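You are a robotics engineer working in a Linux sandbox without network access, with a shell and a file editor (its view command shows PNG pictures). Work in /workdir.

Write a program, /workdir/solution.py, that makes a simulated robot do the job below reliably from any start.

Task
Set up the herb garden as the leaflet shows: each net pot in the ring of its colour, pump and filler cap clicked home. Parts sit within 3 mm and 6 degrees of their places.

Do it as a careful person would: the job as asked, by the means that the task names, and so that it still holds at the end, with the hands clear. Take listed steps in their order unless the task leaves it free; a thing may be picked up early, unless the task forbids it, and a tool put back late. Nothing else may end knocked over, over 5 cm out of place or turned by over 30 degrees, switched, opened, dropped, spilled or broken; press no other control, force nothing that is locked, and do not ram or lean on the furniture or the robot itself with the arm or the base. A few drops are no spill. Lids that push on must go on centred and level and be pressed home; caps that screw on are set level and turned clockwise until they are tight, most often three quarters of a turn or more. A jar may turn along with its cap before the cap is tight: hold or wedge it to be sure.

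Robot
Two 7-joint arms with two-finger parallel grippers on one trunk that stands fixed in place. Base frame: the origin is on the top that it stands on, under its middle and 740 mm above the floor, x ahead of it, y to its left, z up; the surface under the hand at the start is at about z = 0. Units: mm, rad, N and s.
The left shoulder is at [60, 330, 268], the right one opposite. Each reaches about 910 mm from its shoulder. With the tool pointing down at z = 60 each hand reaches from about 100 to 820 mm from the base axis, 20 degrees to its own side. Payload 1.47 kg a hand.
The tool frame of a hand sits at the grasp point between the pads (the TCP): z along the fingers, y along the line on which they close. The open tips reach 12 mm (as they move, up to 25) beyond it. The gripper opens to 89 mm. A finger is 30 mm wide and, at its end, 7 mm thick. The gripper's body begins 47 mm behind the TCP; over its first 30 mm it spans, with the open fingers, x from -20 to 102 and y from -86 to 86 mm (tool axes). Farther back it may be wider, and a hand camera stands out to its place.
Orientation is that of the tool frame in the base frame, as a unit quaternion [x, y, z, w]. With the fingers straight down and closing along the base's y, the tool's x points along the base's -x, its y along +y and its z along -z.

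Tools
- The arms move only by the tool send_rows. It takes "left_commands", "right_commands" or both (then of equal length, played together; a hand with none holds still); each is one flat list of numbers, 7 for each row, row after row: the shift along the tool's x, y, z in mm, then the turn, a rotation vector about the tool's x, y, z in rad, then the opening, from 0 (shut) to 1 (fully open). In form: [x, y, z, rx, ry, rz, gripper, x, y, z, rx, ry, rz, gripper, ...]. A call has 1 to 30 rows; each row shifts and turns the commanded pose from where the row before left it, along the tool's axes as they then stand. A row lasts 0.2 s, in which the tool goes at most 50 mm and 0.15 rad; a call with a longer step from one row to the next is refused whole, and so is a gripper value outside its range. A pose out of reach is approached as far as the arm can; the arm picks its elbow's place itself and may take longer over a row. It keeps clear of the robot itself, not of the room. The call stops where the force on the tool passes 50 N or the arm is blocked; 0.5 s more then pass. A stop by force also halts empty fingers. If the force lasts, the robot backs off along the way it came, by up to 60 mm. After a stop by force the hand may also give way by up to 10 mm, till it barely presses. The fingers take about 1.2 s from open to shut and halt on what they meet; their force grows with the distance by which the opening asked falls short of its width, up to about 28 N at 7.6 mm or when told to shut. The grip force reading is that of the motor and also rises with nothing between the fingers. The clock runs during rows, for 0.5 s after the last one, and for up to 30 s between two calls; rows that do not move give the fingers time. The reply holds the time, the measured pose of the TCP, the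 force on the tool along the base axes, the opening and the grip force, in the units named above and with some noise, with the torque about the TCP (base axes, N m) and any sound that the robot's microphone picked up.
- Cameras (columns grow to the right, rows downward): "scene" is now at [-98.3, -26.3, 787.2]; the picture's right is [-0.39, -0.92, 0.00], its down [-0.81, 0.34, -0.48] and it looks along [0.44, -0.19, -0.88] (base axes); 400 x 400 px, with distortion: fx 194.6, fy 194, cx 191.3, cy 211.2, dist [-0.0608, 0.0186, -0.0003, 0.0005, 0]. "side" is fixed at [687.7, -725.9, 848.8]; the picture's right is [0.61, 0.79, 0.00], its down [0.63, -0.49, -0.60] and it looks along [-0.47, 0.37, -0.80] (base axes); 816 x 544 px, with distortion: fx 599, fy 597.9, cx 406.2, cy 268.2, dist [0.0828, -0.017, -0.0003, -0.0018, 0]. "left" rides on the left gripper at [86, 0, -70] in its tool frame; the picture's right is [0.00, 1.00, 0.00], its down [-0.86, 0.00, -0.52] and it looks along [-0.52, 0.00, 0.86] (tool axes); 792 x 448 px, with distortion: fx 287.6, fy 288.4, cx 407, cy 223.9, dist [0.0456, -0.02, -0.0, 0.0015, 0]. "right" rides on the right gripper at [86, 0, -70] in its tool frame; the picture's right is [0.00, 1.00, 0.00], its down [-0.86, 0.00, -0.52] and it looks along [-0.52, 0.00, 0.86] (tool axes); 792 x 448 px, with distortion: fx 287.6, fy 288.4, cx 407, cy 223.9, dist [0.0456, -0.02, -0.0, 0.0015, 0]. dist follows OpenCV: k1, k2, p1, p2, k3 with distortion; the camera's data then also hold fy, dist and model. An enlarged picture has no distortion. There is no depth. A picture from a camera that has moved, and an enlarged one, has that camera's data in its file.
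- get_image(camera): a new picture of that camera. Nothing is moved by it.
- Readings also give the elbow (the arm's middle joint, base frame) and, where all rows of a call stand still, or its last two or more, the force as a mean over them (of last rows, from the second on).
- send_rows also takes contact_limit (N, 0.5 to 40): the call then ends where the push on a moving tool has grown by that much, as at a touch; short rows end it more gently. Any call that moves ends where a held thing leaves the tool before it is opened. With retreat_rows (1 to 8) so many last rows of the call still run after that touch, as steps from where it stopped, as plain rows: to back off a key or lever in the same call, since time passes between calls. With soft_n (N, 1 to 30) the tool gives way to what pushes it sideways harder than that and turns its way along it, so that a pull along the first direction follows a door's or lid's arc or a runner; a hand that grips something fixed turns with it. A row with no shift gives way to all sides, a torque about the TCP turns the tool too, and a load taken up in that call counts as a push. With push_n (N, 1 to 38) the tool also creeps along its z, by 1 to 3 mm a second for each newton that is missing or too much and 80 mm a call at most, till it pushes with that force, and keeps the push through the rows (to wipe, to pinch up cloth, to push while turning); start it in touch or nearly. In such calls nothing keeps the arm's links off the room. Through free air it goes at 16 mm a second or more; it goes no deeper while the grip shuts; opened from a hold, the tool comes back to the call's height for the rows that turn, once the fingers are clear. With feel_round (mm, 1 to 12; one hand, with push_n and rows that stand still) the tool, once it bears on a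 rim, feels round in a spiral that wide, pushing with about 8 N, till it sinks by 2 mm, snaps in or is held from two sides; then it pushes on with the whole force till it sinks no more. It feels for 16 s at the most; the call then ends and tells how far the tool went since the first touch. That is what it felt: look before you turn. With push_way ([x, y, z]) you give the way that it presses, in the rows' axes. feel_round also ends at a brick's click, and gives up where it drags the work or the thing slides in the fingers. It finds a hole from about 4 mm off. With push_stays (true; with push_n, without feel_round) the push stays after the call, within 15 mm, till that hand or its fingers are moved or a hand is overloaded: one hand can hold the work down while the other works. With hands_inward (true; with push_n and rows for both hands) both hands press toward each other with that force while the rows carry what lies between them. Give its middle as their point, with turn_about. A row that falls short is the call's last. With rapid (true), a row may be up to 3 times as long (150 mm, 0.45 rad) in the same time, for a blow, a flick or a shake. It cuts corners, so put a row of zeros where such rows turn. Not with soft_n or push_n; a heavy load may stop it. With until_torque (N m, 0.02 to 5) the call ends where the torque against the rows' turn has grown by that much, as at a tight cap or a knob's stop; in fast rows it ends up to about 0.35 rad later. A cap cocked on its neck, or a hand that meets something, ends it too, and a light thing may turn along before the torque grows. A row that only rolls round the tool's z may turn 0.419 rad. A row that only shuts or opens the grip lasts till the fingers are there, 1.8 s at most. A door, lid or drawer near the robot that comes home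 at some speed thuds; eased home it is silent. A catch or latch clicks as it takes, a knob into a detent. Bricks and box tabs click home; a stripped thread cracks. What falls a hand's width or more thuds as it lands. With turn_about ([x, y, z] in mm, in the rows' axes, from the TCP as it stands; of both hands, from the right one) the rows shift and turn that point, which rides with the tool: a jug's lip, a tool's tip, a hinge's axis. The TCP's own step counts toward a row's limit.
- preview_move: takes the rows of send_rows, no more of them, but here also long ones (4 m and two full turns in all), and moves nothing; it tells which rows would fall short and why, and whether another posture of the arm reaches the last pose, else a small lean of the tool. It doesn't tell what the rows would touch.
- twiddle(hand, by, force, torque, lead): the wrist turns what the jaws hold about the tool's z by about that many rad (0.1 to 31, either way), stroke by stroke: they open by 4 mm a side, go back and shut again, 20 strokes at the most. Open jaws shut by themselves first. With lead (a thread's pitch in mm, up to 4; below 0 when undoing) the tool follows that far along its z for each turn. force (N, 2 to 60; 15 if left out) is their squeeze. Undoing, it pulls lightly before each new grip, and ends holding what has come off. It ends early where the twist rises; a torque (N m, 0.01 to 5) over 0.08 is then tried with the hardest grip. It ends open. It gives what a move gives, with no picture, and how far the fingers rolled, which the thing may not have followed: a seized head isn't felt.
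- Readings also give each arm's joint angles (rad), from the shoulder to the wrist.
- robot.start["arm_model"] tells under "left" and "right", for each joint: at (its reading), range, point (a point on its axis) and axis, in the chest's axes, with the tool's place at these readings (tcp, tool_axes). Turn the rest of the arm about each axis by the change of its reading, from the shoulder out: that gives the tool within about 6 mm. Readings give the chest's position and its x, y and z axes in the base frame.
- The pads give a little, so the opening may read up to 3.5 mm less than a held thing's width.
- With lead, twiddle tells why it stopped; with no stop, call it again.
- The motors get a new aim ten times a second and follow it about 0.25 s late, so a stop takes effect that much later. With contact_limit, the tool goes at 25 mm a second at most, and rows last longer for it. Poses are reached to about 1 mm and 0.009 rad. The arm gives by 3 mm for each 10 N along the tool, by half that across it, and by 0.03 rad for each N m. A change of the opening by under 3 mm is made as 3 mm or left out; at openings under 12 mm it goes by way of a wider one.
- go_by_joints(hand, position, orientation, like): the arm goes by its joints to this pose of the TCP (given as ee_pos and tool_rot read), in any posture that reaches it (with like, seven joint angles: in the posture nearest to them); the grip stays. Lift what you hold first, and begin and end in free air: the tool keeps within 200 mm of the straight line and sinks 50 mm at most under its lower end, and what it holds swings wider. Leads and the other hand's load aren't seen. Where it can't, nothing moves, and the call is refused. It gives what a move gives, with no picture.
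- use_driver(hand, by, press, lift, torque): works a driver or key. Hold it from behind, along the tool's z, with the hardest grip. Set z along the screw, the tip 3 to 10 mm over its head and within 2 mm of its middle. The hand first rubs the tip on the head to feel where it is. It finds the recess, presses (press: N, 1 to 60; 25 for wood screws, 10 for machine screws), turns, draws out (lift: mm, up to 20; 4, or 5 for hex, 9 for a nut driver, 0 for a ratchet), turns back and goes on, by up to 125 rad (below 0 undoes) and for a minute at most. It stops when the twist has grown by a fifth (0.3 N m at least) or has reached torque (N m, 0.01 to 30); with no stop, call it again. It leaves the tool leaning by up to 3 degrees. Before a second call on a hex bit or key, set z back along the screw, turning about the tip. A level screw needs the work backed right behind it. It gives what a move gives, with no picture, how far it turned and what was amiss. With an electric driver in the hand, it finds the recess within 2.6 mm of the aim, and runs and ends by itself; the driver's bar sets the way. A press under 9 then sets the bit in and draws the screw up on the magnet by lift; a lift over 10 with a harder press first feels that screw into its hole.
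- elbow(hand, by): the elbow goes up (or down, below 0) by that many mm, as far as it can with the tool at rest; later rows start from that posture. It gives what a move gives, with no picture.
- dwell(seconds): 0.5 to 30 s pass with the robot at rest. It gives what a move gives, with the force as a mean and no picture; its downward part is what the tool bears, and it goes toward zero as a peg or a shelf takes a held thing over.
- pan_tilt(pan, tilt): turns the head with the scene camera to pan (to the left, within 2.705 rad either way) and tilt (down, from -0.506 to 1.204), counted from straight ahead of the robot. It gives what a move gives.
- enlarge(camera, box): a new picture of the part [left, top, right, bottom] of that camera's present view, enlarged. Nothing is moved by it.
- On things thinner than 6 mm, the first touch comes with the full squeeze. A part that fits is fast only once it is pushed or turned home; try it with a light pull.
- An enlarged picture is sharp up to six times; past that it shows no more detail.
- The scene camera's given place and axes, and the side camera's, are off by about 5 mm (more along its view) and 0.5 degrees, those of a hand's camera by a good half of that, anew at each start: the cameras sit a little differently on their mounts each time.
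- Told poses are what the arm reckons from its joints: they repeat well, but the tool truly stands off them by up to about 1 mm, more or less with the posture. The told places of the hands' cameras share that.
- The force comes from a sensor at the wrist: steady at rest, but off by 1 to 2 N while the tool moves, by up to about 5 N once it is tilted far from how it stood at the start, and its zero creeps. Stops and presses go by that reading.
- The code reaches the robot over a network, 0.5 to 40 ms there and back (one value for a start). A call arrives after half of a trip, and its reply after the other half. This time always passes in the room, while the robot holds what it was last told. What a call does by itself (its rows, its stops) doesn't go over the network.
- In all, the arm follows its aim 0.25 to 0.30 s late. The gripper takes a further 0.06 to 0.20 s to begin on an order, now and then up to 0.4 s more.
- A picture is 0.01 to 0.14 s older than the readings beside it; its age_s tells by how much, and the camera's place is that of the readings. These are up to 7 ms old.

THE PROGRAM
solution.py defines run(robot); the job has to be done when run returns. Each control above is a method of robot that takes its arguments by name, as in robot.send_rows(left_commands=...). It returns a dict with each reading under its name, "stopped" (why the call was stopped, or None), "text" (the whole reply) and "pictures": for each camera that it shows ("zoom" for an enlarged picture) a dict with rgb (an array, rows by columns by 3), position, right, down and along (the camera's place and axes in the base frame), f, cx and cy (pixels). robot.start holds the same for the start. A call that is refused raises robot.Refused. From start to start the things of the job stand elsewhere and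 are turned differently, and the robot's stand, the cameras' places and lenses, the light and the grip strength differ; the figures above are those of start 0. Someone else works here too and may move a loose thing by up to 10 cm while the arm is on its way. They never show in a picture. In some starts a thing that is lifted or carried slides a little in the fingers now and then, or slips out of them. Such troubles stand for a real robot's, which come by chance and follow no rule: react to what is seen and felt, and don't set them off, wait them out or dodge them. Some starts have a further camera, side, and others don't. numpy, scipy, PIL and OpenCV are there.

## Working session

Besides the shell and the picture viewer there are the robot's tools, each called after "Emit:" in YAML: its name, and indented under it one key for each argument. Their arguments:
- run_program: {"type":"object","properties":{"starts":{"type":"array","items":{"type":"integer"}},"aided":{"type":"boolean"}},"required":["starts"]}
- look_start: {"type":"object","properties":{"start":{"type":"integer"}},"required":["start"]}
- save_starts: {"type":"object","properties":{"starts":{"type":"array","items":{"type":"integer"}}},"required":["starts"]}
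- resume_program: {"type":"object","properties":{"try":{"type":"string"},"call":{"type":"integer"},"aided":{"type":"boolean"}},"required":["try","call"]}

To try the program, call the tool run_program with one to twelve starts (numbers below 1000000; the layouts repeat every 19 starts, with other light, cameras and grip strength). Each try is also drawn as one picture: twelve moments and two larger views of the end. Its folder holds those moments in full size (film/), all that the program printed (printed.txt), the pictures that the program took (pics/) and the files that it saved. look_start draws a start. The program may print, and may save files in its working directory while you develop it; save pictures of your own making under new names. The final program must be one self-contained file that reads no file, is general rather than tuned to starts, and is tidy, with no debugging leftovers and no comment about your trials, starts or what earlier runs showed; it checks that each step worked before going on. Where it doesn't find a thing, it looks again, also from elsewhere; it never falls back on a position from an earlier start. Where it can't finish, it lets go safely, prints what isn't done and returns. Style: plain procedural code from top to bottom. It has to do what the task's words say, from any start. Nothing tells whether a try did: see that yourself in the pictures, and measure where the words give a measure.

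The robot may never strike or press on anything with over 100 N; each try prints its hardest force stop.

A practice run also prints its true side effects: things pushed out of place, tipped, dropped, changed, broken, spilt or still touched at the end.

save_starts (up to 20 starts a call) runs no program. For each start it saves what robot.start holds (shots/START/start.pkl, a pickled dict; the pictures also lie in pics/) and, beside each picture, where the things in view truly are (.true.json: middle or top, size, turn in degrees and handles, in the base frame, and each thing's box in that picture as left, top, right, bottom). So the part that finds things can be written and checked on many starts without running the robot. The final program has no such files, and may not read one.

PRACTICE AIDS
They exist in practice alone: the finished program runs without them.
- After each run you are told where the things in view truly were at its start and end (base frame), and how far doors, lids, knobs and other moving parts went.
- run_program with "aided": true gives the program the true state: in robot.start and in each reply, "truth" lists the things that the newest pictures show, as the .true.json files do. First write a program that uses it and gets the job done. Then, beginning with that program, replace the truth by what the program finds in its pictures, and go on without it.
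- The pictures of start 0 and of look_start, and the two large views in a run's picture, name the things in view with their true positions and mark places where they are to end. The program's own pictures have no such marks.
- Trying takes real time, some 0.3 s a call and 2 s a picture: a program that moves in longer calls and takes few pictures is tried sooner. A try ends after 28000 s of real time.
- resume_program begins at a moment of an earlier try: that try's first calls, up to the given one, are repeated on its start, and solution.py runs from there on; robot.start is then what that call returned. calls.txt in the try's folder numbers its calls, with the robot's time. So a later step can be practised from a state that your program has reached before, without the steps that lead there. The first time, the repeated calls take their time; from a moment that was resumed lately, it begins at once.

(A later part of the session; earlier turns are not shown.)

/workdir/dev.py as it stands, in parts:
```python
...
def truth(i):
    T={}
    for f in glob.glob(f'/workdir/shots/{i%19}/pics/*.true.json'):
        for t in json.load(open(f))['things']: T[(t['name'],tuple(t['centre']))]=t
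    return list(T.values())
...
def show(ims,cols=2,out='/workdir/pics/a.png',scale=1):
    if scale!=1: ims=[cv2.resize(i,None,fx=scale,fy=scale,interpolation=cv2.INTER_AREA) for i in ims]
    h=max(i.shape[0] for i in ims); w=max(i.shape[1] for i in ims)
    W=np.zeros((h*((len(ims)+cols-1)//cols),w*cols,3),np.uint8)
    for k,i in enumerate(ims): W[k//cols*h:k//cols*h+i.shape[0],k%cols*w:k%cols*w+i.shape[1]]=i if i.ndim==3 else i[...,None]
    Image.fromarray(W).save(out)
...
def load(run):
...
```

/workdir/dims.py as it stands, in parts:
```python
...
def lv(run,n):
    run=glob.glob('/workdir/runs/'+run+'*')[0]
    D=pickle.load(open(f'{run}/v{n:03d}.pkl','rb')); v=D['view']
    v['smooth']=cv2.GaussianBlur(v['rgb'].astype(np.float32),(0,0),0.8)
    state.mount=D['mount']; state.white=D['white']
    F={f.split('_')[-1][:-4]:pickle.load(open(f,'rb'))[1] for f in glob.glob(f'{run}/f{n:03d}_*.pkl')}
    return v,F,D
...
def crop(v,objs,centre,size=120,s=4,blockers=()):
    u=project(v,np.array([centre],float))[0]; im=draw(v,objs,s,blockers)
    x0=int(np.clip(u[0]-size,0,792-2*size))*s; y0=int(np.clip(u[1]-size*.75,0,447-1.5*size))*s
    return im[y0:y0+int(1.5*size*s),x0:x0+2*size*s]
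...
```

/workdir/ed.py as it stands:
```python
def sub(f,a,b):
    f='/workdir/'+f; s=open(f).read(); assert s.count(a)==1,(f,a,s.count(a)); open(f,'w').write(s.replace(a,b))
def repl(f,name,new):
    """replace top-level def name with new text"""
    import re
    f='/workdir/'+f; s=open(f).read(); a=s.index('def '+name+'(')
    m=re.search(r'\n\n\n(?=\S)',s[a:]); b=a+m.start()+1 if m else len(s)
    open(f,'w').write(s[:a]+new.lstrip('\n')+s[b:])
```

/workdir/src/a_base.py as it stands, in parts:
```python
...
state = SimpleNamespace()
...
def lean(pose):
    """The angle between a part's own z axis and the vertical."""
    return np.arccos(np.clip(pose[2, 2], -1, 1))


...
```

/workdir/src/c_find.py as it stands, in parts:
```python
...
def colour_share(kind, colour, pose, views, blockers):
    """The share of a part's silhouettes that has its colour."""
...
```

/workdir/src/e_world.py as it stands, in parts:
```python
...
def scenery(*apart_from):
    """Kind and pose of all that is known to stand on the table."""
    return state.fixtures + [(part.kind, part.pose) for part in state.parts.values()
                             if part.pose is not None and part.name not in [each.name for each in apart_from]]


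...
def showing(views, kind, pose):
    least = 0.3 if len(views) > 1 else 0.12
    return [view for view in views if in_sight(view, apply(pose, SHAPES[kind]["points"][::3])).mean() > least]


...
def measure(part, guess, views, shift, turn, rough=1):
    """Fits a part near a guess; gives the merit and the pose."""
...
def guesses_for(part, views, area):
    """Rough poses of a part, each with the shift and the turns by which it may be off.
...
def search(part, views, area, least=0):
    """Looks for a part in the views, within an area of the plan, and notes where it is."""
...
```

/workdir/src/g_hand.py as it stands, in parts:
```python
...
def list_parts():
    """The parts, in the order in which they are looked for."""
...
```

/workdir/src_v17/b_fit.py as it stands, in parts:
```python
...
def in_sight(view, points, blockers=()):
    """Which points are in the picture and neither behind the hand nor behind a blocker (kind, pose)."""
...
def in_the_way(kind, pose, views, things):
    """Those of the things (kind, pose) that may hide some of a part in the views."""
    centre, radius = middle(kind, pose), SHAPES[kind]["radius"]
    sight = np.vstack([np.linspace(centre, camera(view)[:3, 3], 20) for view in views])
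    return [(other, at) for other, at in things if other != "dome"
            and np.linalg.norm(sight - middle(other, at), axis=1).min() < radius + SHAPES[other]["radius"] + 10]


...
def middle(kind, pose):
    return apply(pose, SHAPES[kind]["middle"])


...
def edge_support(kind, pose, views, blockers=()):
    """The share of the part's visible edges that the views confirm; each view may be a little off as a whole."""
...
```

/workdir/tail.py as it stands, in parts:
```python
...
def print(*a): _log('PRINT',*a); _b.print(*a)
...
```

```bash
cd /workdir && cat src/g_hand.py tail.py
```

```text
# ---------------------------------------------------------------- handling the parts

# For each kind of part: how far above its seat it is free of everything, how near to its seat it is surely past the
# rim, and the push (N) that takes it home.
ENTRY = {"float": (14, 10, 5), "pump": (10, 7, 36), "deck": (22, 6, 8), "pot": (34, 24, 5), "plug": (42, 29, 5),
         "dome": (22, 7, 5), "cap": (5.3, 3.7, 36), "post": (44.5, 31, 15), "lamp": (24, 17, 12)}
CLICKING = ("pump", "cap")
DELICATE = ("pot", "plug", "dome")
# A squeezed plug looks narrower to the hand's camera, and a squeezed dome bulges.
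SIZE_IN_GRIP = {"plug": 0.967, "dome": 1.01}


def corners_of(part, pose):
    return apply(pose, SHAPES[part.kind]["corners"])


def round_about(spot, radius):
    return spot + block(-radius, radius, -radius, radius, 0, 0)


def holding(hand):
    return jaw_width(hand) > FULL_WIDTH * state.opening[hand] + 1.2


def check_closely(hand, part):
    """Measures a part from where the hand is now; tells whether it is about where it was."""
    view = take_view(hand, corners_of(part, part.pose))
    turn = {"deck": (0.005, 0.005, 0.015), "post": (0.01, 0.01, 0.04), "lamp": 0.03}.get(part.kind, (0.07, 0.03, 0))
    score, pose = measure(part, part.pose, [view], (2.5, 2.5, 1), turn, rough=2)
    if score:
        part.pose = pose
    return score > 0


def take(hand, part, grip, pick):
    """Takes a close look at a part, grips it and lifts it."""
    make_room(hand)
    state.failed[hand].append(pick)
    points, part.pose = obstacles(scenery(part)), pick @ inverse(grip.pose)
    opened = grip.width + 2 * jaw_gap(pick, grip.width, points)[0]
    state.opening[hand] = opened / FULL_WIDTH
    travel(hand, backed_off(pick))
    if not check_closely(hand, part):
        lose(part)
        raise Trouble(f"the {part.name} is not where it was")
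    pick = part.pose @ grip.pose
    if not jaw_gap(pick, grip.width, points)[1]:
        raise Trouble(f"there is no room to grip the {part.name} so")
    follow(hand, line(state.aim[hand], backed_off(pick, 40)))
    play(hand, line(state.aim[hand], pick), contact_limit=5)
    if np.linalg.norm(tool_pose(hand)[:3, 3] - pick[:3, 3]) > 3.5:
        follow(hand, line(state.aim[hand], backed_off(pick)))
        raise Trouble(f"the fingers met something on the way to the {part.name}")
    set_jaws(hand, grip.width - (4 if part.kind in DELICATE else 10))
    if not holding(hand) or not grip.width - 4.5 < jaw_width(hand) < grip.width + 2:
        set_jaws(hand, max(opened, jaw_width(hand) + 6))
        follow(hand, line(state.aim[hand], backed_off(pick)))
        raise Trouble(f"the fingers did not close on the {part.name}")
    state.failed[hand].pop()
    in_hand = inverse(tool_pose(hand)) @ part.pose
    state.held = SimpleNamespace(hand=hand, part=part, pose=in_hand, width=grip.width, origin=part.pose)
    follow(hand, line(state.aim[hand], shifted(state.aim[hand], 50 * UP), 15))


def measure_held(view):
    """Measures how the held part sits between the fingers, in which it may have slid."""
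    held, tool, kind, eye = state.held, view["tool"], state.held.part.kind, camera(view)[:3, 3]

    def nearer(pose, ratio):
        return shifted(pose, (middle(kind, pose) - eye) * (ratio - 1))

    ratio, found = SIZE_IN_GRIP.get(kind, 1), []
    for scale in (0.5, 1, 3, 6):
        spread = doubt((2 * scale, 0.7, 2 * scale), (0.02, 0.03 * scale, 0.01), tool, tool)
        pose = fit(kind, nearer(tool @ held.pose, 1 / ratio), [view], spread, rough=2)
        found.append((edge_support(kind, pose, [view]) - 0.01 * scale, nearer(pose, ratio)))
    support, pose = max(found, key=lambda each: each[0])
    if support < 0.42 or not holding(held.hand):
        raise Trouble(f"the {held.part.name} is not to be seen between the fingers")
    held.part.pose, held.pose = pose, inverse(tool) @ pose


def lower(hand, pose, force=4, step=40.0):
    """Lowers the tool until it bears on something with a force; gives how far above the pose that is."""
    play(hand, line(state.aim[hand], shifted(pose, -(0.4 * force + 3) * UP), step), contact_limit=force)
    return tool_pose(hand)[2, 3] - pose[2, 3]


def push_down(hand, pose, force, rows, **options):
    """Pushes straight down with a force; gives how far above the pose that leaves the tool."""
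    play(hand, [state.aim[hand]] * rows, push_n=force, push_way=list(-state.aim[hand][2, :3]), **options)
    state.aim[hand] = tool_pose(hand)
    return tool_pose(hand)[2, 3] - pose[2, 3]


def work_in(hand, part, pose):
    """Lowers the held part, feels for its seat if it bears on the rim, and presses it home; tells whether it is in."""
    _, rim, force = ENTRY[part.kind]
    state.snapped = False
    short = lower(hand, pose)
    if short > rim and not state.snapped:
        short = push_down(hand, pose, 5, 5)
    if short > rim and not state.snapped:
        short = push_down(hand, pose, min(force, 8), 3, feel_round=4)
    if short > rim and not state.snapped:
        return False
    if part.kind in CLICKING or short > 2:
        lower(hand, pose, 12 if state.snapped else force, max(1.5, short / 15))
    part.clicked = state.snapped
    return True


def let_go(hand):
    """Opens the jaws and backs off along the fingers."""
    held, pose = state.held, tool_pose(hand)
    held.part.pose, state.held = pose @ held.pose, None
    set_jaws(hand, held.width + 2 * jaw_gap(pose, held.width, obstacles(scenery(held.part)))[0])
    follow(hand, line(state.aim[hand], backed_off(state.aim[hand]), 20))


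def set_down(hand, part, rest):
    """Puts the held part down on the table."""
    state.failed[hand].append(rest @ inverse(state.held.pose))
    travel(hand, shifted(state.failed[hand][-1], 30 * UP))
    state.failed[hand].pop()
    measure_held(take_view(hand, corners_of(part, tool_pose(hand) @ state.held.pose)))
    pose = rest @ inverse(state.held.pose)
    follow(hand, line(state.aim[hand], shifted(pose, 8 * UP)))
    if lower(hand, pose) > 2:
        lower(hand, pose)
    let_go(hand)
    part.pose = settled(part, part.pose)


def measure_base(part, view):
    """Measures afresh the tank and, where this part is fitted to another one, that too."""
    tank, base = state.parts["tank"], state.parts[part.base]
    level = frame(tank.pose[:3, 3], about_z(heading(tank.pose)))
    for scale in (1, 4):
        score, pose = measure(tank, level, [view], (1.5 * scale, 1.5 * scale, 1), (0.001, 0.001, 0.008 * scale), 2)
        if score:
            move_assembly(pose)
            break
    else:
        lose(tank)
        raise Trouble("the tank is not where it was")
    if base is not tank:
        turn = (0.01, 0.01, 0.02) if base.kind == "post" else (0.0005, 0.0005, 0.004)
        score, pose = measure(base, goal_of(base), [view], (0.8, 0.8, 0.2), turn, rough=2)
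        if not score:
            base.done = False
            raise Trouble(f"the {base.name} is not where it was")
        base.pose = pose


def insert(hand, part):
    """Carries the held part over its seat, measures both, and puts it in."""
    held, free = state.held, ENTRY[part.kind][0]
    pose = best_pose(hand, [each @ inverse(held.pose) for each in spun(part.kind, goal_of(part))], held.width,
                     obstacles(scenery(part)))
    if pose is None:
        raise Trouble(f"the {part.name} cannot be put in from this grip")
    seat = inverse(goal_of(part)) @ pose @ held.pose
    aside = {"deck": 70 * goal_of(part)[:3, 0] + 25 * UP, "lamp": -75 * pose[:3, 0]}.get(part.kind, 0)
    travel(hand, shifted(pose, (free + 22) * UP + aside))
    for _ in range(3):
        view = take_view(hand, np.vstack([corners_of(part, tool_pose(hand) @ held.pose),
                                          round_about(goal_of(part)[:3, 3] + free * UP, 60)]))
        measure_held(view)
        measure_base(part, view)
        pose = goal_of(part) @ seat @ inverse(held.pose)
        follow(hand, line(state.aim[hand], shifted(pose, (free + 22) * UP)))
        follow(hand, line(state.aim[hand], shifted(pose, (free + 5) * UP)))
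        if work_in(hand, part, pose):
            return let_go(hand)
        follow(hand, line(state.aim[hand], shifted(pose, (free + 22) * UP), 10))
        follow(hand, line(state.aim[hand], shifted(pose, (free + 22) * UP + aside)))
    raise Trouble(f"the {part.name} does not go in")


def press_home(hand, part):
    """Presses on the top of a part with the shut fingers."""
    top = SHAPES[part.kind]["corners"][:, 2].max() + tip_reach(0)
    poses = [each @ pointing_down(top * UP, 0) for each in spun(part.kind, part.pose)]
    pose = best_pose(hand, poses, 0, obstacles(scenery(part)))
    if pose is None:
        raise Trouble(f"the {hand} hand cannot press on the {part.name}")
    travel(hand, backed_off(pose, 50))
    set_jaws(hand, 0)
    follow(hand, line(state.aim[hand], backed_off(pose, 8)))
    lower(hand, pose)
    lower(hand, pose, 40, 1.5)
    follow(hand, line(state.aim[hand], backed_off(pose)))


def in_its_seat(part, slack=0):
    goal = goal_of(part)
    off = middle(part.kind, part.pose) - middle(part.kind, goal)
    turn = min(angle_between(pose, goal) for pose in spun(part.kind, part.pose))
    askew = lean(inverse(goal) @ part.pose) if part.kind in ROUND else turn
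    return np.linalg.norm(off[:2]) < (2 if part.kind == "dome" else 3) and abs(off[2]) < 3 + slack and askew < 0.1


def seated(hand, part):
    """Looks whether a part is in its seat; one that clicks and has not yet done so is pressed home."""
    view = take_view(hand, np.vstack([corners_of(part, part.pose), round_about(goal_of(part)[:3, 3], 80)]))
    measure_base(part, view)
    home = measure(part, goal_of(part), [view], (1.5, 1.5, 0.4), 0.02, rough=2)
    astray = measure(part, part.pose, [view], 3, 0.06, rough=2)
    score, part.pose = astray if astray[0] > home[0] + 0.06 else home
    if not score:
        lose(part)
        raise Trouble(f"the {part.name} is not in its seat")
    part.pose = min(spun(part.kind, part.pose), key=lambda pose: angle_between(pose, goal_of(part)))
    if part.kind in CLICKING and not part.clicked and in_its_seat(part, slack=2):
        press_home(hand, part)
        part.clicked = True
        return seated(hand, part)
    return in_its_seat(part)


def free_the_hand():
    """After a trouble: puts the held part back where it came from, or else notes where it has slipped out."""
    held, hand = state.held, state.held.hand
    try:
        if holding(hand):
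            return set_down(hand, held.part, held.origin)
    except Trouble as trouble:
        print(trouble)
    if state.held:
        state.held = None
        if holding(hand):
            lower(hand, shifted(state.aim[hand], -300 * UP))
            set_jaws(hand, held.width + 12)
        held.part.pose = tool_pose(hand) @ held.pose
        play(hand, line(state.aim[hand], backed_off(state.aim[hand]), 20))
    lose(held.part)


def install(part):
    """Brings a part to its seat, by way of stopovers if it cannot be gripped as it lies, and checks it there."""
    tank, base = state.parts["tank"], state.parts[part.base]
    for _ in range(10):
        try:
            if state.held:
                free_the_hand()
            if tank.pose is None:
                find_again(tank)
            if base is not tank and not base.done:
                install(base)
            if part.pose is None:
                find_again(part)
            if in_its_seat(part, slack=2 * (part.kind in CLICKING)):
                hand = look_at(part)
            else:
                part.done, plan = False, plan_for(part)
                hand = plan.hand
                take(hand, plan.part, plan.grip, plan.pick)
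                if plan.rest is not None:
                    set_down(hand, plan.part, plan.rest)
                    continue
                insert(hand, part)
            part.done = seated(hand, part)
            if part.done:
                return
        except Trouble as trouble:
            print(trouble)
    raise Hopeless(f"the {part.name} could not be fitted")


# ---------------------------------------------------------------- the job

def list_parts():
    """The parts, in the order in which they are looked for."""
    names = [("tank", "tank", None), ("deck", "deck", None), ("post", "post", None)]
    names += [(f"{colour} pot", "pot", colour) for colour in POT_COLOURS] + [("float", "float", "red")]
    names += [(f"plug {k}", "plug", "brown") for k in range(1, 5)]
    names += [("cap", "cap", "blue"), ("pump", "pump", "black and blue"), ("lamp", "lamp", "white and green")]
    names += [(f"dome {k}", "dome", None) for k in range(1, 5)]
    return {name: SimpleNamespace(name=name, kind=kind, colour=colour, pose=None, last_pose=None, base=None,
                                  done=False, clicked=False) for name, kind, colour in names}


def list_steps():
    """The parts in the order of the leaflet, each with its seat on the part that takes it.

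    Those that are easily knocked come up again, for a second look, before they are covered.
    """
    pots = [(f"{colour} pot", "deck", (RING_X, y, -29)) for colour, y in zip(state.rings, RING_Y)]
    plugs = [(f"plug {k}", "deck", (RING_X, y, -27)) for k, y in enumerate(RING_Y, 1)]
    domes = [(f"dome {k}", "deck", (RING_X, y, 5)) for k, y in enumerate(RING_Y, 1)]
    steps = [("float", "tank", CUP_AT), ("pump", "tank", PEG_AT), ("float", "tank", CUP_AT),
             ("deck", "tank", (0, 0, LEDGE_Z)), *pots, *plugs, *domes,
             ("cap", "deck", np.subtract(FILLER_AT, 5.3 * UP)), ("post", "tank", (SOCKET_X, 0, SOCKET_Z)), *domes,
             ("lamp", "post", (0, 0, 184))]
    for name, base, position in steps:
        state.parts[name].base, state.parts[name].seat = base, frame(position)
    return [state.parts[name] for name, _, _ in steps]


def begin(robot):
    state.robot, state.reading, state.held, state.snapped = robot, robot.start, None, False
    state.aim = {hand: tool_pose(hand) for hand in HANDS}
    state.opening = {hand: 1.0 for hand in HANDS}
    state.failed = {hand: [] for hand in HANDS}
    state.mount = {hand: np.eye(4) for hand in HANDS}
    state.camera_on_tool = {hand: inverse(tool_pose(hand)) @ camera_pose(robot.start["pictures"][hand])
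                            for hand in HANDS}
    state.parts = list_parts()
    state.fixtures = [("pole", frame())] + [("column", frame((*SHOULDER[hand], 0))) for hand in HANDS]
    state.table = np.ones((len(PLAN_X), len(PLAN_Y)), np.uint8)
    state.boards = 0 * state.table
    for hand in HANDS:
        unwind = about_z(-0.3 * SIDE[hand] * state.reading[hand + "_joint angles"][-1])
        x, y, _ = state.aim[hand][:3, 3]
        follow(hand, line(state.aim[hand], frame((x, y, 380), unwind @ state.aim[hand][:3, :3])))


def run(robot):
    begin(robot)
    try:
        get_bearings()
        for part in list_steps():
            install(part)
    except (Trouble, Hopeless) as trouble:
        print(trouble)
    for hand in HANDS:
        try:
            if state.held:
                free_the_hand()
            park(hand)
        except Trouble as trouble:
            print(trouble)
    undone = [part.name for part in state.parts.values() if not part.done and part.kind != "tank"]
    print("Not done: " + ", ".join(undone) if undone else "The herb garden is set up.")


# ---------------------------------------------------------------- development tail
import pickle as _pk, time as _tm, os as _os, traceback as _tb, builtins as _b
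_LOG=open('log.txt','w'); _D=SimpleNamespace(calls=0,n=0,depth=0)
def _P(p): return 'None' if p is None else f"{p[:3,3].round(1).tolist()} yaw {np.degrees(heading(p)):.1f} lean {np.degrees(lean(p)):.1f}"
def _log(*a): _b.print(f"[{_D.calls} {state.reading['time_s']:.0f}s]",*a,file=_LOG,flush=True)
def print(*a): _log('PRINT',*a); _b.print(*a)
class _Proxy:
    def __init__(s,r): s._r=r; s.start=r.start; s.Refused=r.Refused
    def __getattr__(s,n):
        f=getattr(s._r,n)
        def g(**k):
            _D.calls+=1; r=f(**k)
            if n=='enlarge': _D.truth=r.get('truth')
            if n=='send_rows':
                h='left' if 'left_commands' in k else 'right'; o={a:b for a,b in k.items() if 'commands' not in a and a!='push_way'}
                t=r['text']; extra=[l for l in t.split('\n') if not re.match(r'(time_s|left_|right_|chest|head)',l)]
                if 'push_n' in o or r['stopped'] and 'as was asked' not in t or 'heard' in t or 'short' in t:
                    _log('   rows',o,'pos',r[h+'_ee_pos'],'F',r[h+'_force'],'w',r[h+'_gripper_width'],'|',' '.join(extra)[:330])
            if n=='preview_move' and 'fall short' in r['text']: _log('   preview',r['text'][r['text'].find('fall short'):][:130])
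            return r
        return g
def _wrap(name,after=None,before=None):
    f=globals()[name]
    def g(*a,**k):
        t=_tm.process_time()
        if before: before(*a,**k)
        try: r=f(*a,**k)
        except Trouble as e: _log('  !!',name,e); raise
        if after: after(r,_tm.process_time()-t,*a,**k)
        return r
    globals()[name]=g
def _saveview(v,t,hand,points=None):
    _D.n+=1; v['id']=_D.n; _D.view=v; _D.over=v['rgb'].copy()
    _pk.dump(dict(view={k:x for k,x in v.items() if k not in('smooth','hsv')},mount=state.mount,white=getattr(state,'white',None),truth=getattr(_D,'truth',None),scenery=scenery(),width=jaw_width(hand),held=state.held and (state.held.part.kind,state.held.pose)),open(f'v{_D.n:03d}.pkl','wb'))
_wrap('take_view',_saveview)
def _T(kind,pose):
    T=getattr(_D,'truth',None)
    if isinstance(T,dict): T=T.get('things')
    T=[t for t in T or [] if t['name'].endswith(kind)]
    if not T: return ''
    m=middle(kind,pose); t=min(T,key=lambda t:np.linalg.norm(m-t['centre']))
    return f"| err {(m-t['centre']).round(1).tolist()} true z {t['foot_top_z']} tilt {t['tilt']}"
def _over(kind,pose,v,blockers):
    e=edges_in_view(kind,pose,v,blockers)
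    for u in (e['pixels'] if e else []): cv2.circle(_D.over,(int(u[0]*8),int(u[1]*8)),6,(255,0,255),-1,cv2.LINE_AA,3)
    cv2.imwrite(f"o{v['id']:03d}.jpg",_D.over[...,::-1])
    _pk.dump((kind,pose),open(f"f{v['id']:03d}_{kind}.pkl",'wb'))
def _merit(r,t,part,pose,views,blockers):
    if len(views)==1 and views[0] is _D.view:
        v=views[0]; _over(part.kind,pose,v,blockers)
        _log(f"   v{v['id']} {part.name} e{edge_support(part.kind,pose,views,blockers):.2f} m{r:.2f}",_P(pose),_T(part.kind,pose) if v is _D.view else '')
_wrap('merit',_merit)
_wrap('search',lambda r,t,part,*a,**k:_log(' search',part.name,_P(part.pose),f'{t:.1f}s'))
_wrap('calibrate',lambda r,t,h,tank,views:_log(' calibrate',h,len(views),state.mount[h][:3,3].round(1),(rotvec(state.mount[h])*1000).round(1),_P(r)))
_wrap('plan_move',lambda r,t,part,goal,**k:_log(' plan',part.name,_P(part.pose),'->',*([r.hand,'w',r.grip.width,'pitch %.2f'%np.arctan2(r.grip.pose[2,0],-r.grip.pose[2,2]),'polar',polar(r.hand,r.pick).round(2).tolist(),'rest',_P(r.rest)] if r else ['NONE']),f'{t:.1f}s'))
_wrap('set_jaws',lambda r,t,h,w:state.reading[h+'_grip_force']>3 and _log(f'   jaws {w:.1f} ->',jaw_width(h),state.reading[h+'_grip_force']))
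def _mh0(view): _D.h0=state.held.pose
def _mh(r,t,view):
    k=state.held.part.kind; p=state.held.part.pose; _over(k,p,view,()); _log(f"   v{view['id']} in hand e{edge_support(k,p,[view]):.2f} d",(middle(k,state.held.pose)-middle(k,_D.h0)).round(1),(rotvec(state.held.pose@inverse(_D.h0))*1000).round(),_T(k,p))
_wrap('measure_held',_mh,_mh0)
_wrap('lower',lambda r,t,h,p,*a:_log('   lower',*a,'off',(tool_pose(h)[:3,3]-p[:3,3]).round(2),'F',state.reading[h+'_force'],'' if state.reading['stopped'] else 'NOSTOP'))
_wrap('seated',lambda r,t,v,part:_log('  seated',part.name,r,(middle(part.kind,inverse(goal_of(part))@part.pose)-SHAPES[part.kind]['middle']).round(1),'lean %.1f'%np.degrees(lean(part.pose))))
_wrap('travel')
_wrap('find_tank',lambda r,t,v:_log(' search tank',_P(r),f'{t:.1f}s'))
def _snap(part):
    _log('== install',part.name+'?'*bool(part.done))
    _pk.dump({k:v for k,v in vars(state).items() if k not in('robot','reading')}|{'_name':part.name,'_n':_D.n,'_calls':_D.calls,'_lens':{h:{k:(v if k!='rgb' else v.shape) for k,v in state.robot.start['pictures'][h].items()} for h in HANDS}},open(f"s{_D.calls:04d}.pkl",'wb'))
_wrap('install',None,_snap)
_run=run
def run(robot):
    robot=_Proxy(robot)
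    try:
        if not _RESUME: return _run(robot)
        import base64,zlib
        S=_pk.loads(zlib.decompress(base64.b64decode(_RESUME))); name=S.pop('_name'); _D.n=S.pop('_n'); _D.calls=S.pop('_calls'); lens=S.pop('_lens')
        rd=dict(robot.start); robot.start=dict(rd,pictures={h:dict(l,rgb=np.zeros(l['rgb'],np.uint8)) for h,l in lens.items()})
        state.snapped=False; vars(state).update(S); state.robot,state.reading=robot,rd
        for p in state.parts.values(): vars(p).update({**dict(last_pose=None,base=None,done=False,clicked=False),**vars(p)})
        steps=list_steps(); k=[p.name for p in steps].index(name); k=[i for i,p in enumerate(steps) if p.name==name][-1] if state.parts[name].done else k
        for part in steps[k:k+_COUNT]:
            install(part)
    except Exception:
        _log(_tb.format_exc()); _b.print(_tb.format_exc()[-200:])
```

```bash
cd /workdir && ls runs | tr '\n' ' '; echo; cat dims.py t19.py; ls runs/019_start7 | head -50 | tr '\n' ' '; ls shots/7 shots/7/pics
```

```text
002_start0 003_start0 004_start0 005_start0 006_start0 006_start17 006_start2 007_start19 007_start20 007_start22 008_start24 008_start26 008_start27 008_start30 008_start31 008_start33 008_start35 009_start2 010_start2 011_start2 012_start2 013_start2 014_start2 015_start2 016_start0 016_start1 016_start3 016_start5 017_start0 017_start1 017_start3 017_start5 018_start0 018_start1 018_start2 018_start3 018_start4 018_start7 019_start0 019_start1 019_start2 019_start3 019_start4 019_start7 
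exec(open('/workdir/dev.py').read())
def lv(run,n):
    run=glob.glob('/workdir/runs/'+run+'*')[0]
    D=pickle.load(open(f'{run}/v{n:03d}.pkl','rb')); v=D['view']
    v['smooth']=cv2.GaussianBlur(v['rgb'].astype(np.float32),(0,0),0.8)
    state.mount=D['mount']; state.white=D['white']
    F={f.split('_')[-1][:-4]:pickle.load(open(f,'rb'))[1] for f in glob.glob(f'{run}/f{n:03d}_*.pkl')}
    return v,F,D
def strength(kind,pose,v,blockers=()):
    e=edges_in_view(kind,pose,v,blockers)
    if not e: return 0,0
    s=edge_strengths(v,e,0)[:,0]
    return (s/(s+4)).sum(),len(s)
def crop(v,objs,centre,size=120,s=4,blockers=()):
    u=project(v,np.array([centre],float))[0]; im=draw(v,objs,s,blockers)
    x0=int(np.clip(u[0]-size,0,792-2*size))*s; y0=int(np.clip(u[1]-size*.75,0,447-1.5*size))*s
    return im[y0:y0+int(1.5*size*s),x0:x0+2*size*s]
def snap(run,n=None):
    run=glob.glob('/workdir/runs/'+run+'*')[0]
    f=sorted(glob.glob(run+'/s[0-9]*.pkl'))[-1] if n is None else f'{run}/s{n:04d}.pkl'
    S=pickle.load(open(f,'rb')); vars(state).update(S); return S['_name']
exec(open('dims.py').read())
import sys
run,sn,name=sys.argv[1],int(sys.argv[2]),sys.argv[3]; ns=[int(x) for x in sys.argv[4:]]
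snap(run,sn); 
V=[lv(run,n) for n in ns]; D=V[0][2]; V=[v[0] for v in V]
part=state.parts[name]; spot=np.mean([camera(v)[:3,3]+400*camera(v)[:3,:3]@unit(np.array([0,-0.2,1])) for v in V],0); print(spot)
part.pose=frame(spot); lose(part)
area = state.table * (np.hypot(PLAN_X[:, None] - spot[0], PLAN_Y - spot[1]) < 220)
t=time.time(); G=guesses_for(part,V,area); print(time.time()-t)
R=[]
for g,sh,tu in G:
    s,p=measure(part,g,V,sh,tu,rough=2); bl=in_the_way(part.kind,p,V,scenery(part))
    R.append((edge_support(part.kind,p,V,bl),s,p,g))
print(time.time()-t)
R.sort(key=lambda r:-r[0])
for e,s,p,g in R[:8]: print(round(e,2),round(s,2),middle(part.kind,p).round(1),'lean %.2f'%lean(p),'from',middle(part.kind,g).round(),'%.2f'%lean(g))
p=max(R,key=lambda r:(r[1],r[0]))[2]
show([crop(v,[(part.kind,p)],middle(part.kind,p),size=60,s=4) for v in V],3)
calls.txt f012_post.pkl f041_float.pkl f042_float.pkl f042_tank.pkl f043_float.pkl f043_tank.pkl film film.png log.txt o012.jpg o041.jpg o042.jpg o043.jpg pics printed.txt s0131.pkl s0152.pkl solution.py v001.pkl v002.pkl v003.pkl v004.pkl v005.pkl v006.pkl v007.pkl v008.pkl v009.pkl v010.pkl v011.pkl v012.pkl v013.pkl v014.pkl v015.pkl v016.pkl v017.pkl v018.pkl v019.pkl v020.pkl v021.pkl v022.pkl v023.pkl v024.pkl v025.pkl v026.pkl v027.pkl v028.pkl v029.pkl v030.pkl v031.pkl shots/7:
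pics
start.pkl

shots/7/pics:
000_left.json
000_left.png
000_left.true.json
000_right.json
000_right.png
000_right.true.json
000_scene.json
000_scene.png
000_scene.true.json
000_side.json
000_side.png
000_side.true.json
```

```bash
cd /workdir && head -60 runs/019_start7/log.txt | cut -c1-200; cat lg.sh; cat ov.py
```

```text
[42 40s]  search tank [309.3, -178.7, 0.0] yaw 0.1 lean 0.0 5.3s
[42 40s]    v12 post e0.39 m0.00 [473.9, -762.6, 10.1] yaw -46.3 lean 0.1 | err [3.7, -787.6, 2.1] true z [8.0, 178.0] tilt 0
[42 40s]    v12 post e0.29 m0.00 [567.0, -733.1, 10.2] yaw -43.3 lean 0.1 | err [97.1, -758.1, 2.2] true z [8.0, 178.0] tilt 0
[42 40s]    v12 post e0.31 m0.00 [539.9, -763.4, 8.9] yaw -39.4 lean 0.2 | err [69.7, -788.4, 0.9] true z [8.0, 178.0] tilt 0
[42 40s]    v12 post e0.27 m0.00 [425.3, -757.3, 6.1] yaw -42.0 lean 0.1 | err [-44.8, -782.2, -1.9] true z [8.0, 178.0] tilt 0
[42 40s]    v12 post e0.22 m0.00 [455.3, -731.7, 10.7] yaw -44.0 lean 0.1 | err [-14.9, -756.7, 2.7] true z [8.0, 178.0] tilt 0
[42 40s]    v12 post e0.21 m0.00 [510.7, -732.3, 10.6] yaw -48.6 lean 0.1 | err [40.8, -757.4, 2.6] true z [8.0, 178.0] tilt 0
[42 40s]    v12 post e0.34 m0.00 [452.0, -790.9, 5.0] yaw -45.9 lean 0.2 | err [-17.8, -815.8, -3.0] true z [8.0, 178.0] tilt 0
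[42 40s]  search post [471.7, 24.3, 14.4] yaw 1.6 lean 0.0 0.7s
[66 68s]  calibrate right 14 [1.  0.2 3.2] [-3.  -1.1 -0.2] [306.8, -179.3, 0.0] yaw 0.0 lean 0.0
[93 100s]  calibrate left 10 [-2.2  2.8 -5.5] [-0.2 -1.4  2.9] [306.7, -178.9, 0.0] yaw -0.0 lean 0.0
[93 100s]  search deck [274.6, 125.9, 20.2] yaw 0.0 lean 0.0 2.8s
[93 100s]  search post [469.7, 26.1, 6.6] yaw 0.4 lean 0.0 0.7s
[93 100s]  search yellow pot [78.6, -571.7, 0.0] yaw -0.0 lean 0.0 0.8s
[93 100s]  search orange pot [44.7, -432.8, 0.0] yaw -0.0 lean 0.0 0.9s
[93 100s]  search green pot [239.7, -527.3, 8.0] yaw 0.0 lean 0.0 1.2s
[93 100s]  search purple pot [188.2, -369.1, 14.5] yaw -179.9 lean 79.3 1.1s
[93 100s]  search float [464.6, -451.5, 8.0] yaw 0.0 lean 0.0 0.3s
[93 100s]  search plug 1 [394.7, -375.1, 8.0] yaw -0.0 lean 0.0 1.1s
[93 100s]  search plug 2 [381.7, -422.4, 8.0] yaw -0.0 lean 0.0 0.8s
[93 100s]  search plug 3 [431.4, -586.8, 8.0] yaw 0.0 lean 0.0 0.7s
[93 100s]  search plug 4 [425.3, -510.8, 8.0] yaw -0.0 lean 0.0 1.0s
[93 100s]  search cap None 0.6s
[93 100s]  search pump None 0.8s
[93 100s]  search lamp None 3.3s
[93 100s]  search dome 1 [319.7, -451.5, 8.0] yaw 0.0 lean 0.0 0.9s
[93 100s]  search dome 2 [319.6, -603.6, 8.0] yaw -0.0 lean 0.0 0.9s
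[93 100s]  search dome 3 [319.7, -527.4, 8.0] yaw 0.0 lean 0.0 1.0s
[93 100s]  search dome 4 [310.7, -356.4, 8.0] yaw -0.0 lean 0.0 0.9s
[131 153s]  search cap None 1.0s
[131 153s]  search pump None 1.9s
[131 153s]  search lamp [444.4, 125.9, 45.9] yaw 0.0 lean 0.0 6.3s
[131 153s] == install float
[133 153s]  plan float [464.6, -451.5, 8.0] yaw 0.0 lean 0.0 -> right w 6 pitch 0.00 polar [422.46, -0.29, 82.07, -0.06, 0.0, 0.0] rest None 0.8s
[136 166s]    v41 float e0.89 m1.77 [463.6, -451.2, 6.7] yaw 159.9 lean 0.1 | err [-1.4, 0.8, -1.3] true z [8.0, 78.0] tilt 0
[139 171s]    jaws -4.0 -> 6.1 27.0
[144 178s]    v42 in hand e0.79 d [ 1.4 -0.  -1.6] [ -2. -10.   1.] | err [-1.1, 0.8, -0.4] true z [44.0, 114.0] tilt 0
[144 178s]    v42 tank e0.67 m1.67 [306.9, -179.5, -0.5] yaw 0.2 lean 0.0 
[147 181s]    lower off [ 0.17  0.06 11.83] F [0.0, 0.2, 0.3] 
[148 181s]    rows {'push_n': 5} pos [273.1, -79.5, 81.8] F [0.1, -0.1, 0.3] w 6.1 | right joints allow a turn about the tool's z of: [2.967, -3.84]
[149 184s]    lower 5 1.5 off [ 0.07 -0.14  0.53] F [0.0, -0.2, 0.5] 
[152 187s]    v43 tank e0.64 m1.64 [306.3, -179.0, -1.1] yaw 0.0 lean 0.0 
[152 187s]    v43 float e0.73 m1.70 [273.9, -78.5, 6.9] yaw 0.0 lean 0.2 | err [-1.1, 0.5, -1.1] true z [8.0, 78.0] tilt 0
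[152 187s]    v43 float e0.73 m1.70 [273.9, -78.5, 6.9] yaw -179.9 lean 0.2 | err [-1.2, 0.5, -1.1] true z [8.0, 78.0] tilt 0
[152 187s]   seated float True [-0.4  0.5 -0. ] lean 0.2
[152 187s] == install pump
[193 220s]  search pump None 1.0s
[233 251s]  search pump [247.7, 117.1, 19.1] yaw 65.7 lean 96.0 2.1s
[233 251s]  plan pump [247.7, 117.1, 19.1] yaw 65.7 lean 96.0 -> NONE 1.4s
[233 251s]  plan pump [247.7, 117.1, 19.1] yaw 65.7 lean 96.0 -> NONE 1.3s
[233 251s] PRINT no hand can get at the pump
[235 257s] PRINT Not done: deck, post, yellow pot, orange pot, green pot, purple pot, plug 1, plug 2, plug 3, plug 4, cap, pump, lamp, dome 1, dome 2, dome 3, dome 4
#!/bin/bash
# lg.sh run [from-pattern] [width]
f=$(ls -d runs/$1* | head -1)/log.txt
sed -n "/${2:-== install}/,\$p" $f | sed -E 's/(left|right) joints allow[^]]*\]//; s/stopped in row ([0-9]+) \((left|right) hand\): the force on the tool changed by as much as was asked.*/TOUCH r\1/; s/ true z / z/; s/^\[([0-9]+) [0-9]+s\] +/\1 /; s/the (left|right) tool went since the first touch/went/; s/; the commanded pose is now the measured one//' | cut -c1-${3:-200}
import sys,glob
from PIL import Image
run=glob.glob('/workdir/runs/'+sys.argv[1]+'*')[0]
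import os,pickle
def get(n):
    f=f'{run}/o{int(n):03d}.jpg'
    return Image.open(f) if os.path.exists(f) else Image.fromarray(pickle.load(open(f'{run}/v{int(n):03d}.pkl','rb'))['view']['rgb'])
ims=[get(n) for n in sys.argv[2:]]
cols=1 if len(ims)<3 else 2
w,h=(792,448) if len(ims)<5 else (594,336)
W=Image.new('RGB',(w*cols,h*((len(ims)+cols-1)//cols)))
for k,i in enumerate(ims): W.paste(i.resize((w,h),Image.LANCZOS),(k%cols*w,k//cols*h))
W.save('/workdir/pics/a.png')
```

```bash
cd /workdir && diff <(sed -n '/^def colour_guesses/,/^def opposite/p' src_v17/c_find.py) <(sed -n '/^def colour_guesses/,/^def opposite/p' src/c_find.py); cat dev.py; python - <<'E'
import json
T=json.load(open('/workdir/shots/7/pics/000_side.true.json'))
T=T['things'] if isinstance(T,dict) else T
for t in T: print({k:v for k,v in t.items() if k in('name','centre','tilt','yaw','size')})
E
python ov.py 019_start7 1 2 3 4 5 6
```

```text
1,3c1,3
< def colour_guesses(kind, colour, views, ground, area, blockers, most):
<     """For each patch of a part's colour, the pose that explains it best in each way of resting."""
<     z, large = ground + 18, kind == "lamp"
---
> def colour_guesses(kind, colour, views, ground, leanings, area, blockers):
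>     """For each patch of a part's colour, the score and the pose that explain it best at each leaning."""
>     z, large = ground + 18, kind in ("lamp", "post")
7c7
<     patches = np.sqrt(cv2.GaussianBlur(share, (0, 0), 5) * cv2.GaussianBlur(marked, (0, 0), 3))
---
>     patches = np.sqrt(cv2.GaussianBlur(share, (0, 0), 5) * (cv2.GaussianBlur(marked, (0, 0), 3) + 0.05))
9c9
<     for index in peaks(patches * area, 0.1, 110 if large else 30, most):
---
>     for index in peaks(patches * area, 0.1, 110 if large else 30, 5):
12c12
<         for leaning in RESTS[kind] if seeing else ():
---
>         for leaning in leanings if seeing else ():
19c19
<     return [pose for score, pose in sorted(guesses, key=lambda match: -match[0]) if score > 0]
---
>     return guesses
import glob, pickle, time, json
for _f in sorted(glob.glob('/workdir/src/*.py')): exec(compile(open(_f).read(),_f,'exec'))
from PIL import Image
def reset():
    s=pickle.load(open('/workdir/shots/0/start.pkl','rb'))
    state.mount={h:np.eye(4) for h in HANDS}
    c=frame([86,0,-70],Rotation.from_matrix(np.array([[0,1,0],[-0.8571,0,-0.5151],[-0.5151,0,0.8571]]).T).as_matrix())
    state.camera_on_tool={h:c for h in HANDS}
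def truth(i):
    T={}
    for f in glob.glob(f'/workdir/shots/{i%19}/pics/*.true.json'):
        for t in json.load(open(f))['things']: T[(t['name'],tuple(t['centre']))]=t
    return list(T.values())
def draw(v,objs,s=1,blockers=()):
    im=cv2.resize(v['rgb'],None,fx=s,fy=s,interpolation=cv2.INTER_CUBIC)
    for kind,pose in objs:
        e=edges_in_view(kind,pose,v,blockers)
        if e:
            for u in (e['pixels']+0.5)*s-0.5: cv2.circle(im,(int(round(u[0]*8)),int(round(u[1]*8))),5,(255,0,255),-1,cv2.LINE_AA,3)
    return im
def show(ims,cols=2,out='/workdir/pics/a.png',scale=1):
    if scale!=1: ims=[cv2.resize(i,None,fx=scale,fy=scale,interpolation=cv2.INTER_AREA) for i in ims]
    h=max(i.shape[0] for i in ims); w=max(i.shape[1] for i in ims)
    W=np.zeros((h*((len(ims)+cols-1)//cols),w*cols,3),np.uint8)
    for k,i in enumerate(ims): W[k//cols*h:k//cols*h+i.shape[0],k%cols*w:k%cols*w+i.shape[1]]=i if i.ndim==3 else i[...,None]
    Image.fromarray(W).save(out)
def P(pose): return f"{pose[:3,3].round(1)} yaw {np.degrees(heading(pose)):.1f} lean {np.degrees(lean(pose)):.1f}"
np.set_printoptions(suppress=True,linewidth=160)
RUNS=sorted(glob.glob('/workdir/runs/00[78]_start*'),key=lambda r:int(r.split('start')[1]))
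def load(run):
    reset()
    D=pickle.load(open(run+'/data.pkl','rb'))
    V=[dict(make_view(p['hand'],p,89),tag=p['tag']) for p in D]
    S=[v for v in V if v['tag']=='survey']
    import os
    if os.path.exists(run+'/cal.pkl'): state.mount,tank=pickle.load(open(run+'/cal.pkl','rb'))
    else:
        tank=outline_guesses("tank",S,frame(),RIM_Z,np.radians(np.arange(-30,30,3)),1,1)[0]
        tank=fit("tank",tank,S,doubt((3,3,0.01),(0.0001,0.0001,0.03)))
        for h in HANDS: t=calibrate(h,tank,[v for v in V if v['tag']=='tank' and v['hand']==h])
        tank=t; pickle.dump((state.mount,tank),open(run+'/cal.pkl','wb'))
    return V,tank,truth(int(run.split('start')[1]))
{'name': 'red level float', 'centre': [465.0, -452.0, 43.0], 'size': [24.0, 24.0, 70.0], 'yaw': -90.0, 'tilt': 0}
{'name': 'planting deck', 'centre': [275.0, 125.0, 32.0], 'size': [250.0, 110.0, 23.0], 'yaw': -90.0, 'tilt': 0}
{'name': 'green net pot', 'centre': [240.0, -528.0, 30.0], 'size': [42.0, 40.0, 44.0], 'yaw': -90.0, 'tilt': 0}
{'name': 'seed plug', 'centre': [395.0, -376.0, 35.0], 'size': [28.0, 28.0, 54.0], 'yaw': -90.0, 'tilt': 0}
{'name': 'clear dome', 'centre': [311.0, -357.0, 26.0], 'size': [50.0, 50.0, 36.0], 'yaw': 134.0, 'tilt': 0}
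{'name': 'purple net pot', 'centre': [167.0, -367.0, 17.0], 'size': [42.0, 40.0, 44.0], 'yaw': -105.0, 'tilt': 79}
{'name': 'seed plug', 'centre': [382.0, -423.0, 35.0], 'size': [28.0, 28.0, 54.0], 'yaw': -66.0, 'tilt': 0}
{'name': 'clear dome', 'centre': [320.0, -452.0, 26.0], 'size': [50.0, 50.0, 36.0], 'yaw': -90.0, 'tilt': 0}
{'name': 'yellow net pot', 'centre': [79.0, -572.0, 22.0], 'size': [42.0, 40.0, 44.0], 'yaw': -164.0, 'tilt': 0}
{'name': 'seed plug', 'centre': [426.0, -511.0, 35.0], 'size': [28.0, 28.0, 54.0], 'yaw': -115.0, 'tilt': 0}
{'name': 'clear dome', 'centre': [320.0, -528.0, 26.0], 'size': [50.0, 50.0, 36.0], 'yaw': -90.0, 'tilt': 0}
{'name': 'orange net pot', 'centre': [45.0, -434.0, 22.0], 'size': [42.0, 40.0, 44.0], 'yaw': -30.0, 'tilt': 0}
{'name': 'seed plug', 'centre': [432.0, -587.0, 35.0], 'size': [28.0, 28.0, 54.0], 'yaw': -70.0, 'tilt': 0}
{'name': 'clear dome', 'centre': [320.0, -604.0, 26.0], 'size': [50.0, 50.0, 36.0], 'yaw': -90.0, 'tilt': 0}
{'name': 'lamp post', 'centre': [470.0, 25.0, 93.0], 'size': [16.0, 16.0, 170.0], 'yaw': -90.0, 'tilt': 0}
{'name': 'grow lamp', 'centre': [413.0, 125.0, 28.0], 'size': [220.0, 88.0, 38.0], 'yaw': -90.0, 'tilt': 0}
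```

View /workdir/shots/7/pics/000_side.png

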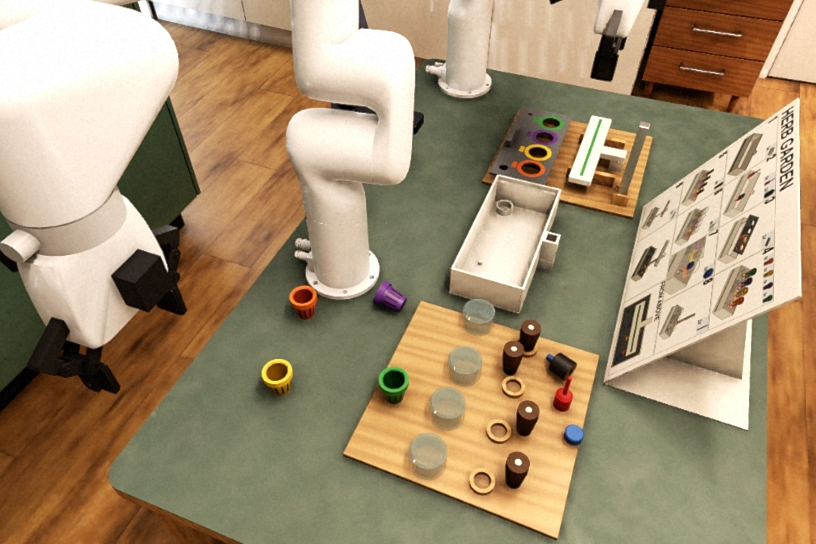

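```bash
cd /workdir && python - <<'E'
from ed import sub
sub('src/c_find.py',"(cv2.GaussianBlur(marked, (0, 0), 3) + 0.05))","cv2.GaussianBlur(marked, (0, 0), 3))")
E
cat > t20.py <<'E'
exec(open('dims.py').read())
import sys
def setup(run):
    d=glob.glob('/workdir/runs/'+run+'*')[0]
    f=sorted(glob.glob(d+'/s[0-9]*.pkl'))[0]; vars(state).update(pickle.load(open(f,'rb')))
    mount,white=state.mount,state.white
    V=[lv(run,n)[0] for n in range(1,13)]; state.mount,state.white=mount,white
    old=state.parts; new=list_parts()
    new['tank'].pose=old['tank'].pose
    state.parts=new; state.fixtures=[f for f in state.fixtures if f[0]!='rack']
    return V,old,int(d.split('start')[1])
if __name__=='__main__':
  for run in sys.argv[1:]:
    V,old,i=setup(run); T=truth(i); out=[]; t=time.time()
    for part in state.parts.values():
        if part.kind=='tank': continue
        search(part,V,state.table)
        if part.pose is None: out.append(part.name+' NONE'); continue
        m=middle(part.kind,part.pose); c=[x for x in T if x['name'].endswith(part.kind)]
        if c:
            e=min(np.linalg.norm(m-x['centre']) for x in c)
            if e>(9 if part.kind=='lamp' else 4): out.append(f'{part.name} off {e:.0f}')
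        else: out.append(f'{part.name} {m.round().astype(int).tolist()} {np.degrees(lean(part.pose)):.0f}')
    print(run,f'{time.time()-t:.0f}s',' | '.join(out),flush=True)
E
python t20.py 019_start7 018_start7 019_start0 & python t20.py 019_start3 019_start4 017_start5; wait
```

```text
019_start7 28s cap NONE | pump [446, -396, 24] 91
019_start3 28s cap [447, -186, 17] 0 | pump [447, -87, 24] 90
018_start7 29s cap NONE | pump [446, -396, 24] 91
019_start4 30s cap [475, -431, 17] 0 | pump [442, -344, 24] 90
019_start0 26s cap [469, -517, 17] 0 | pump [472, -450, 24] 91
017_start5 29s cap [414, -178, 17] 0 | pump [414, -27, 28] 0
```

```bash
cd /workdir && cat > /tmp/t.py <<'E'
import sys; sys.argv=['x']
exec(open('t20.py').read().replace("if __name__=='__main__'","if 0"))
V,old,i=setup('019_start7')
for n,p in old.items():
    if n not in('cap','pump'): state.parts[n].pose=p.pose
part=state.parts['cap']
G=guesses_for(part,V,state.table)
for g,sh,tu in G:
    s,p=measure(part,g,V,sh,tu,rough=2); vs=showing(V,'cap',g); bl=in_the_way('cap',p,vs,scenery(part)) if vs else []
    print(P(g),'->',P(p),round(s,2),len(vs),round(edge_support('cap',p,vs,bl),2),round(colour_share('cap','blue',p,vs,bl),2))
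c=np.array([490,-490,17.])
vs=[v for v in V if in_sight(v,c[None])[0]]
show([crop(v,[],c,size=60,s=3) for v in vs]+[cv2.resize((state.table*100+state.boards*100).astype(np.uint8),None,fx=.44,fy=.44)],3)
E
python /tmp/t.py
```

```text
[ 483.1 -492.2   16.4] yaw -40.0 lean 90.0 -> [ 482.3 -492.4   18.9] yaw 140.9 lean 94.7 0 2 0.27 0.55
[ 496.5 -505.8   16.4] yaw 120.0 lean 90.0 -> [ 495.6 -505.9   19.9] yaw -54.6 lean 90.1 0 2 0.32 0.54
[ 490. -498.    4.] yaw 0.0 lean 0.0 -> [ 489.3 -497.     7.7] yaw -0.0 lean 4.3 0 2 0.64 0.55
[ 490. -498.   22.] yaw 180.0 lean 180.0 -> [ 488.1 -499.3   28.1] yaw 179.7 lean 171.9 0 2 0.55 0.54
[ 438.5 -399.1   16.4] yaw 160.0 lean 90.0 -> [ 440.9 -397.7   13.2] yaw 161.2 lean 83.8 0 3 0.4 0.29
[ 421.5 -392.9   16.4] yaw -20.0 lean 90.0 -> [ 422.5 -388.    12.9] yaw -20.1 lean 89.4 0 3 0.35 0.29
[ 430. -394.   22.] yaw 180.0 lean 180.0 -> [ 438.7 -390.9   19.4] yaw -179.8 lean 172.0 0 3 0.28 0.15
[ 428. -394.    4.] yaw 0.0 lean 0.0 -> [ 413.8 -393.     5.2] yaw -0.0 lean 3.2 0 3 0.33 0.0
```

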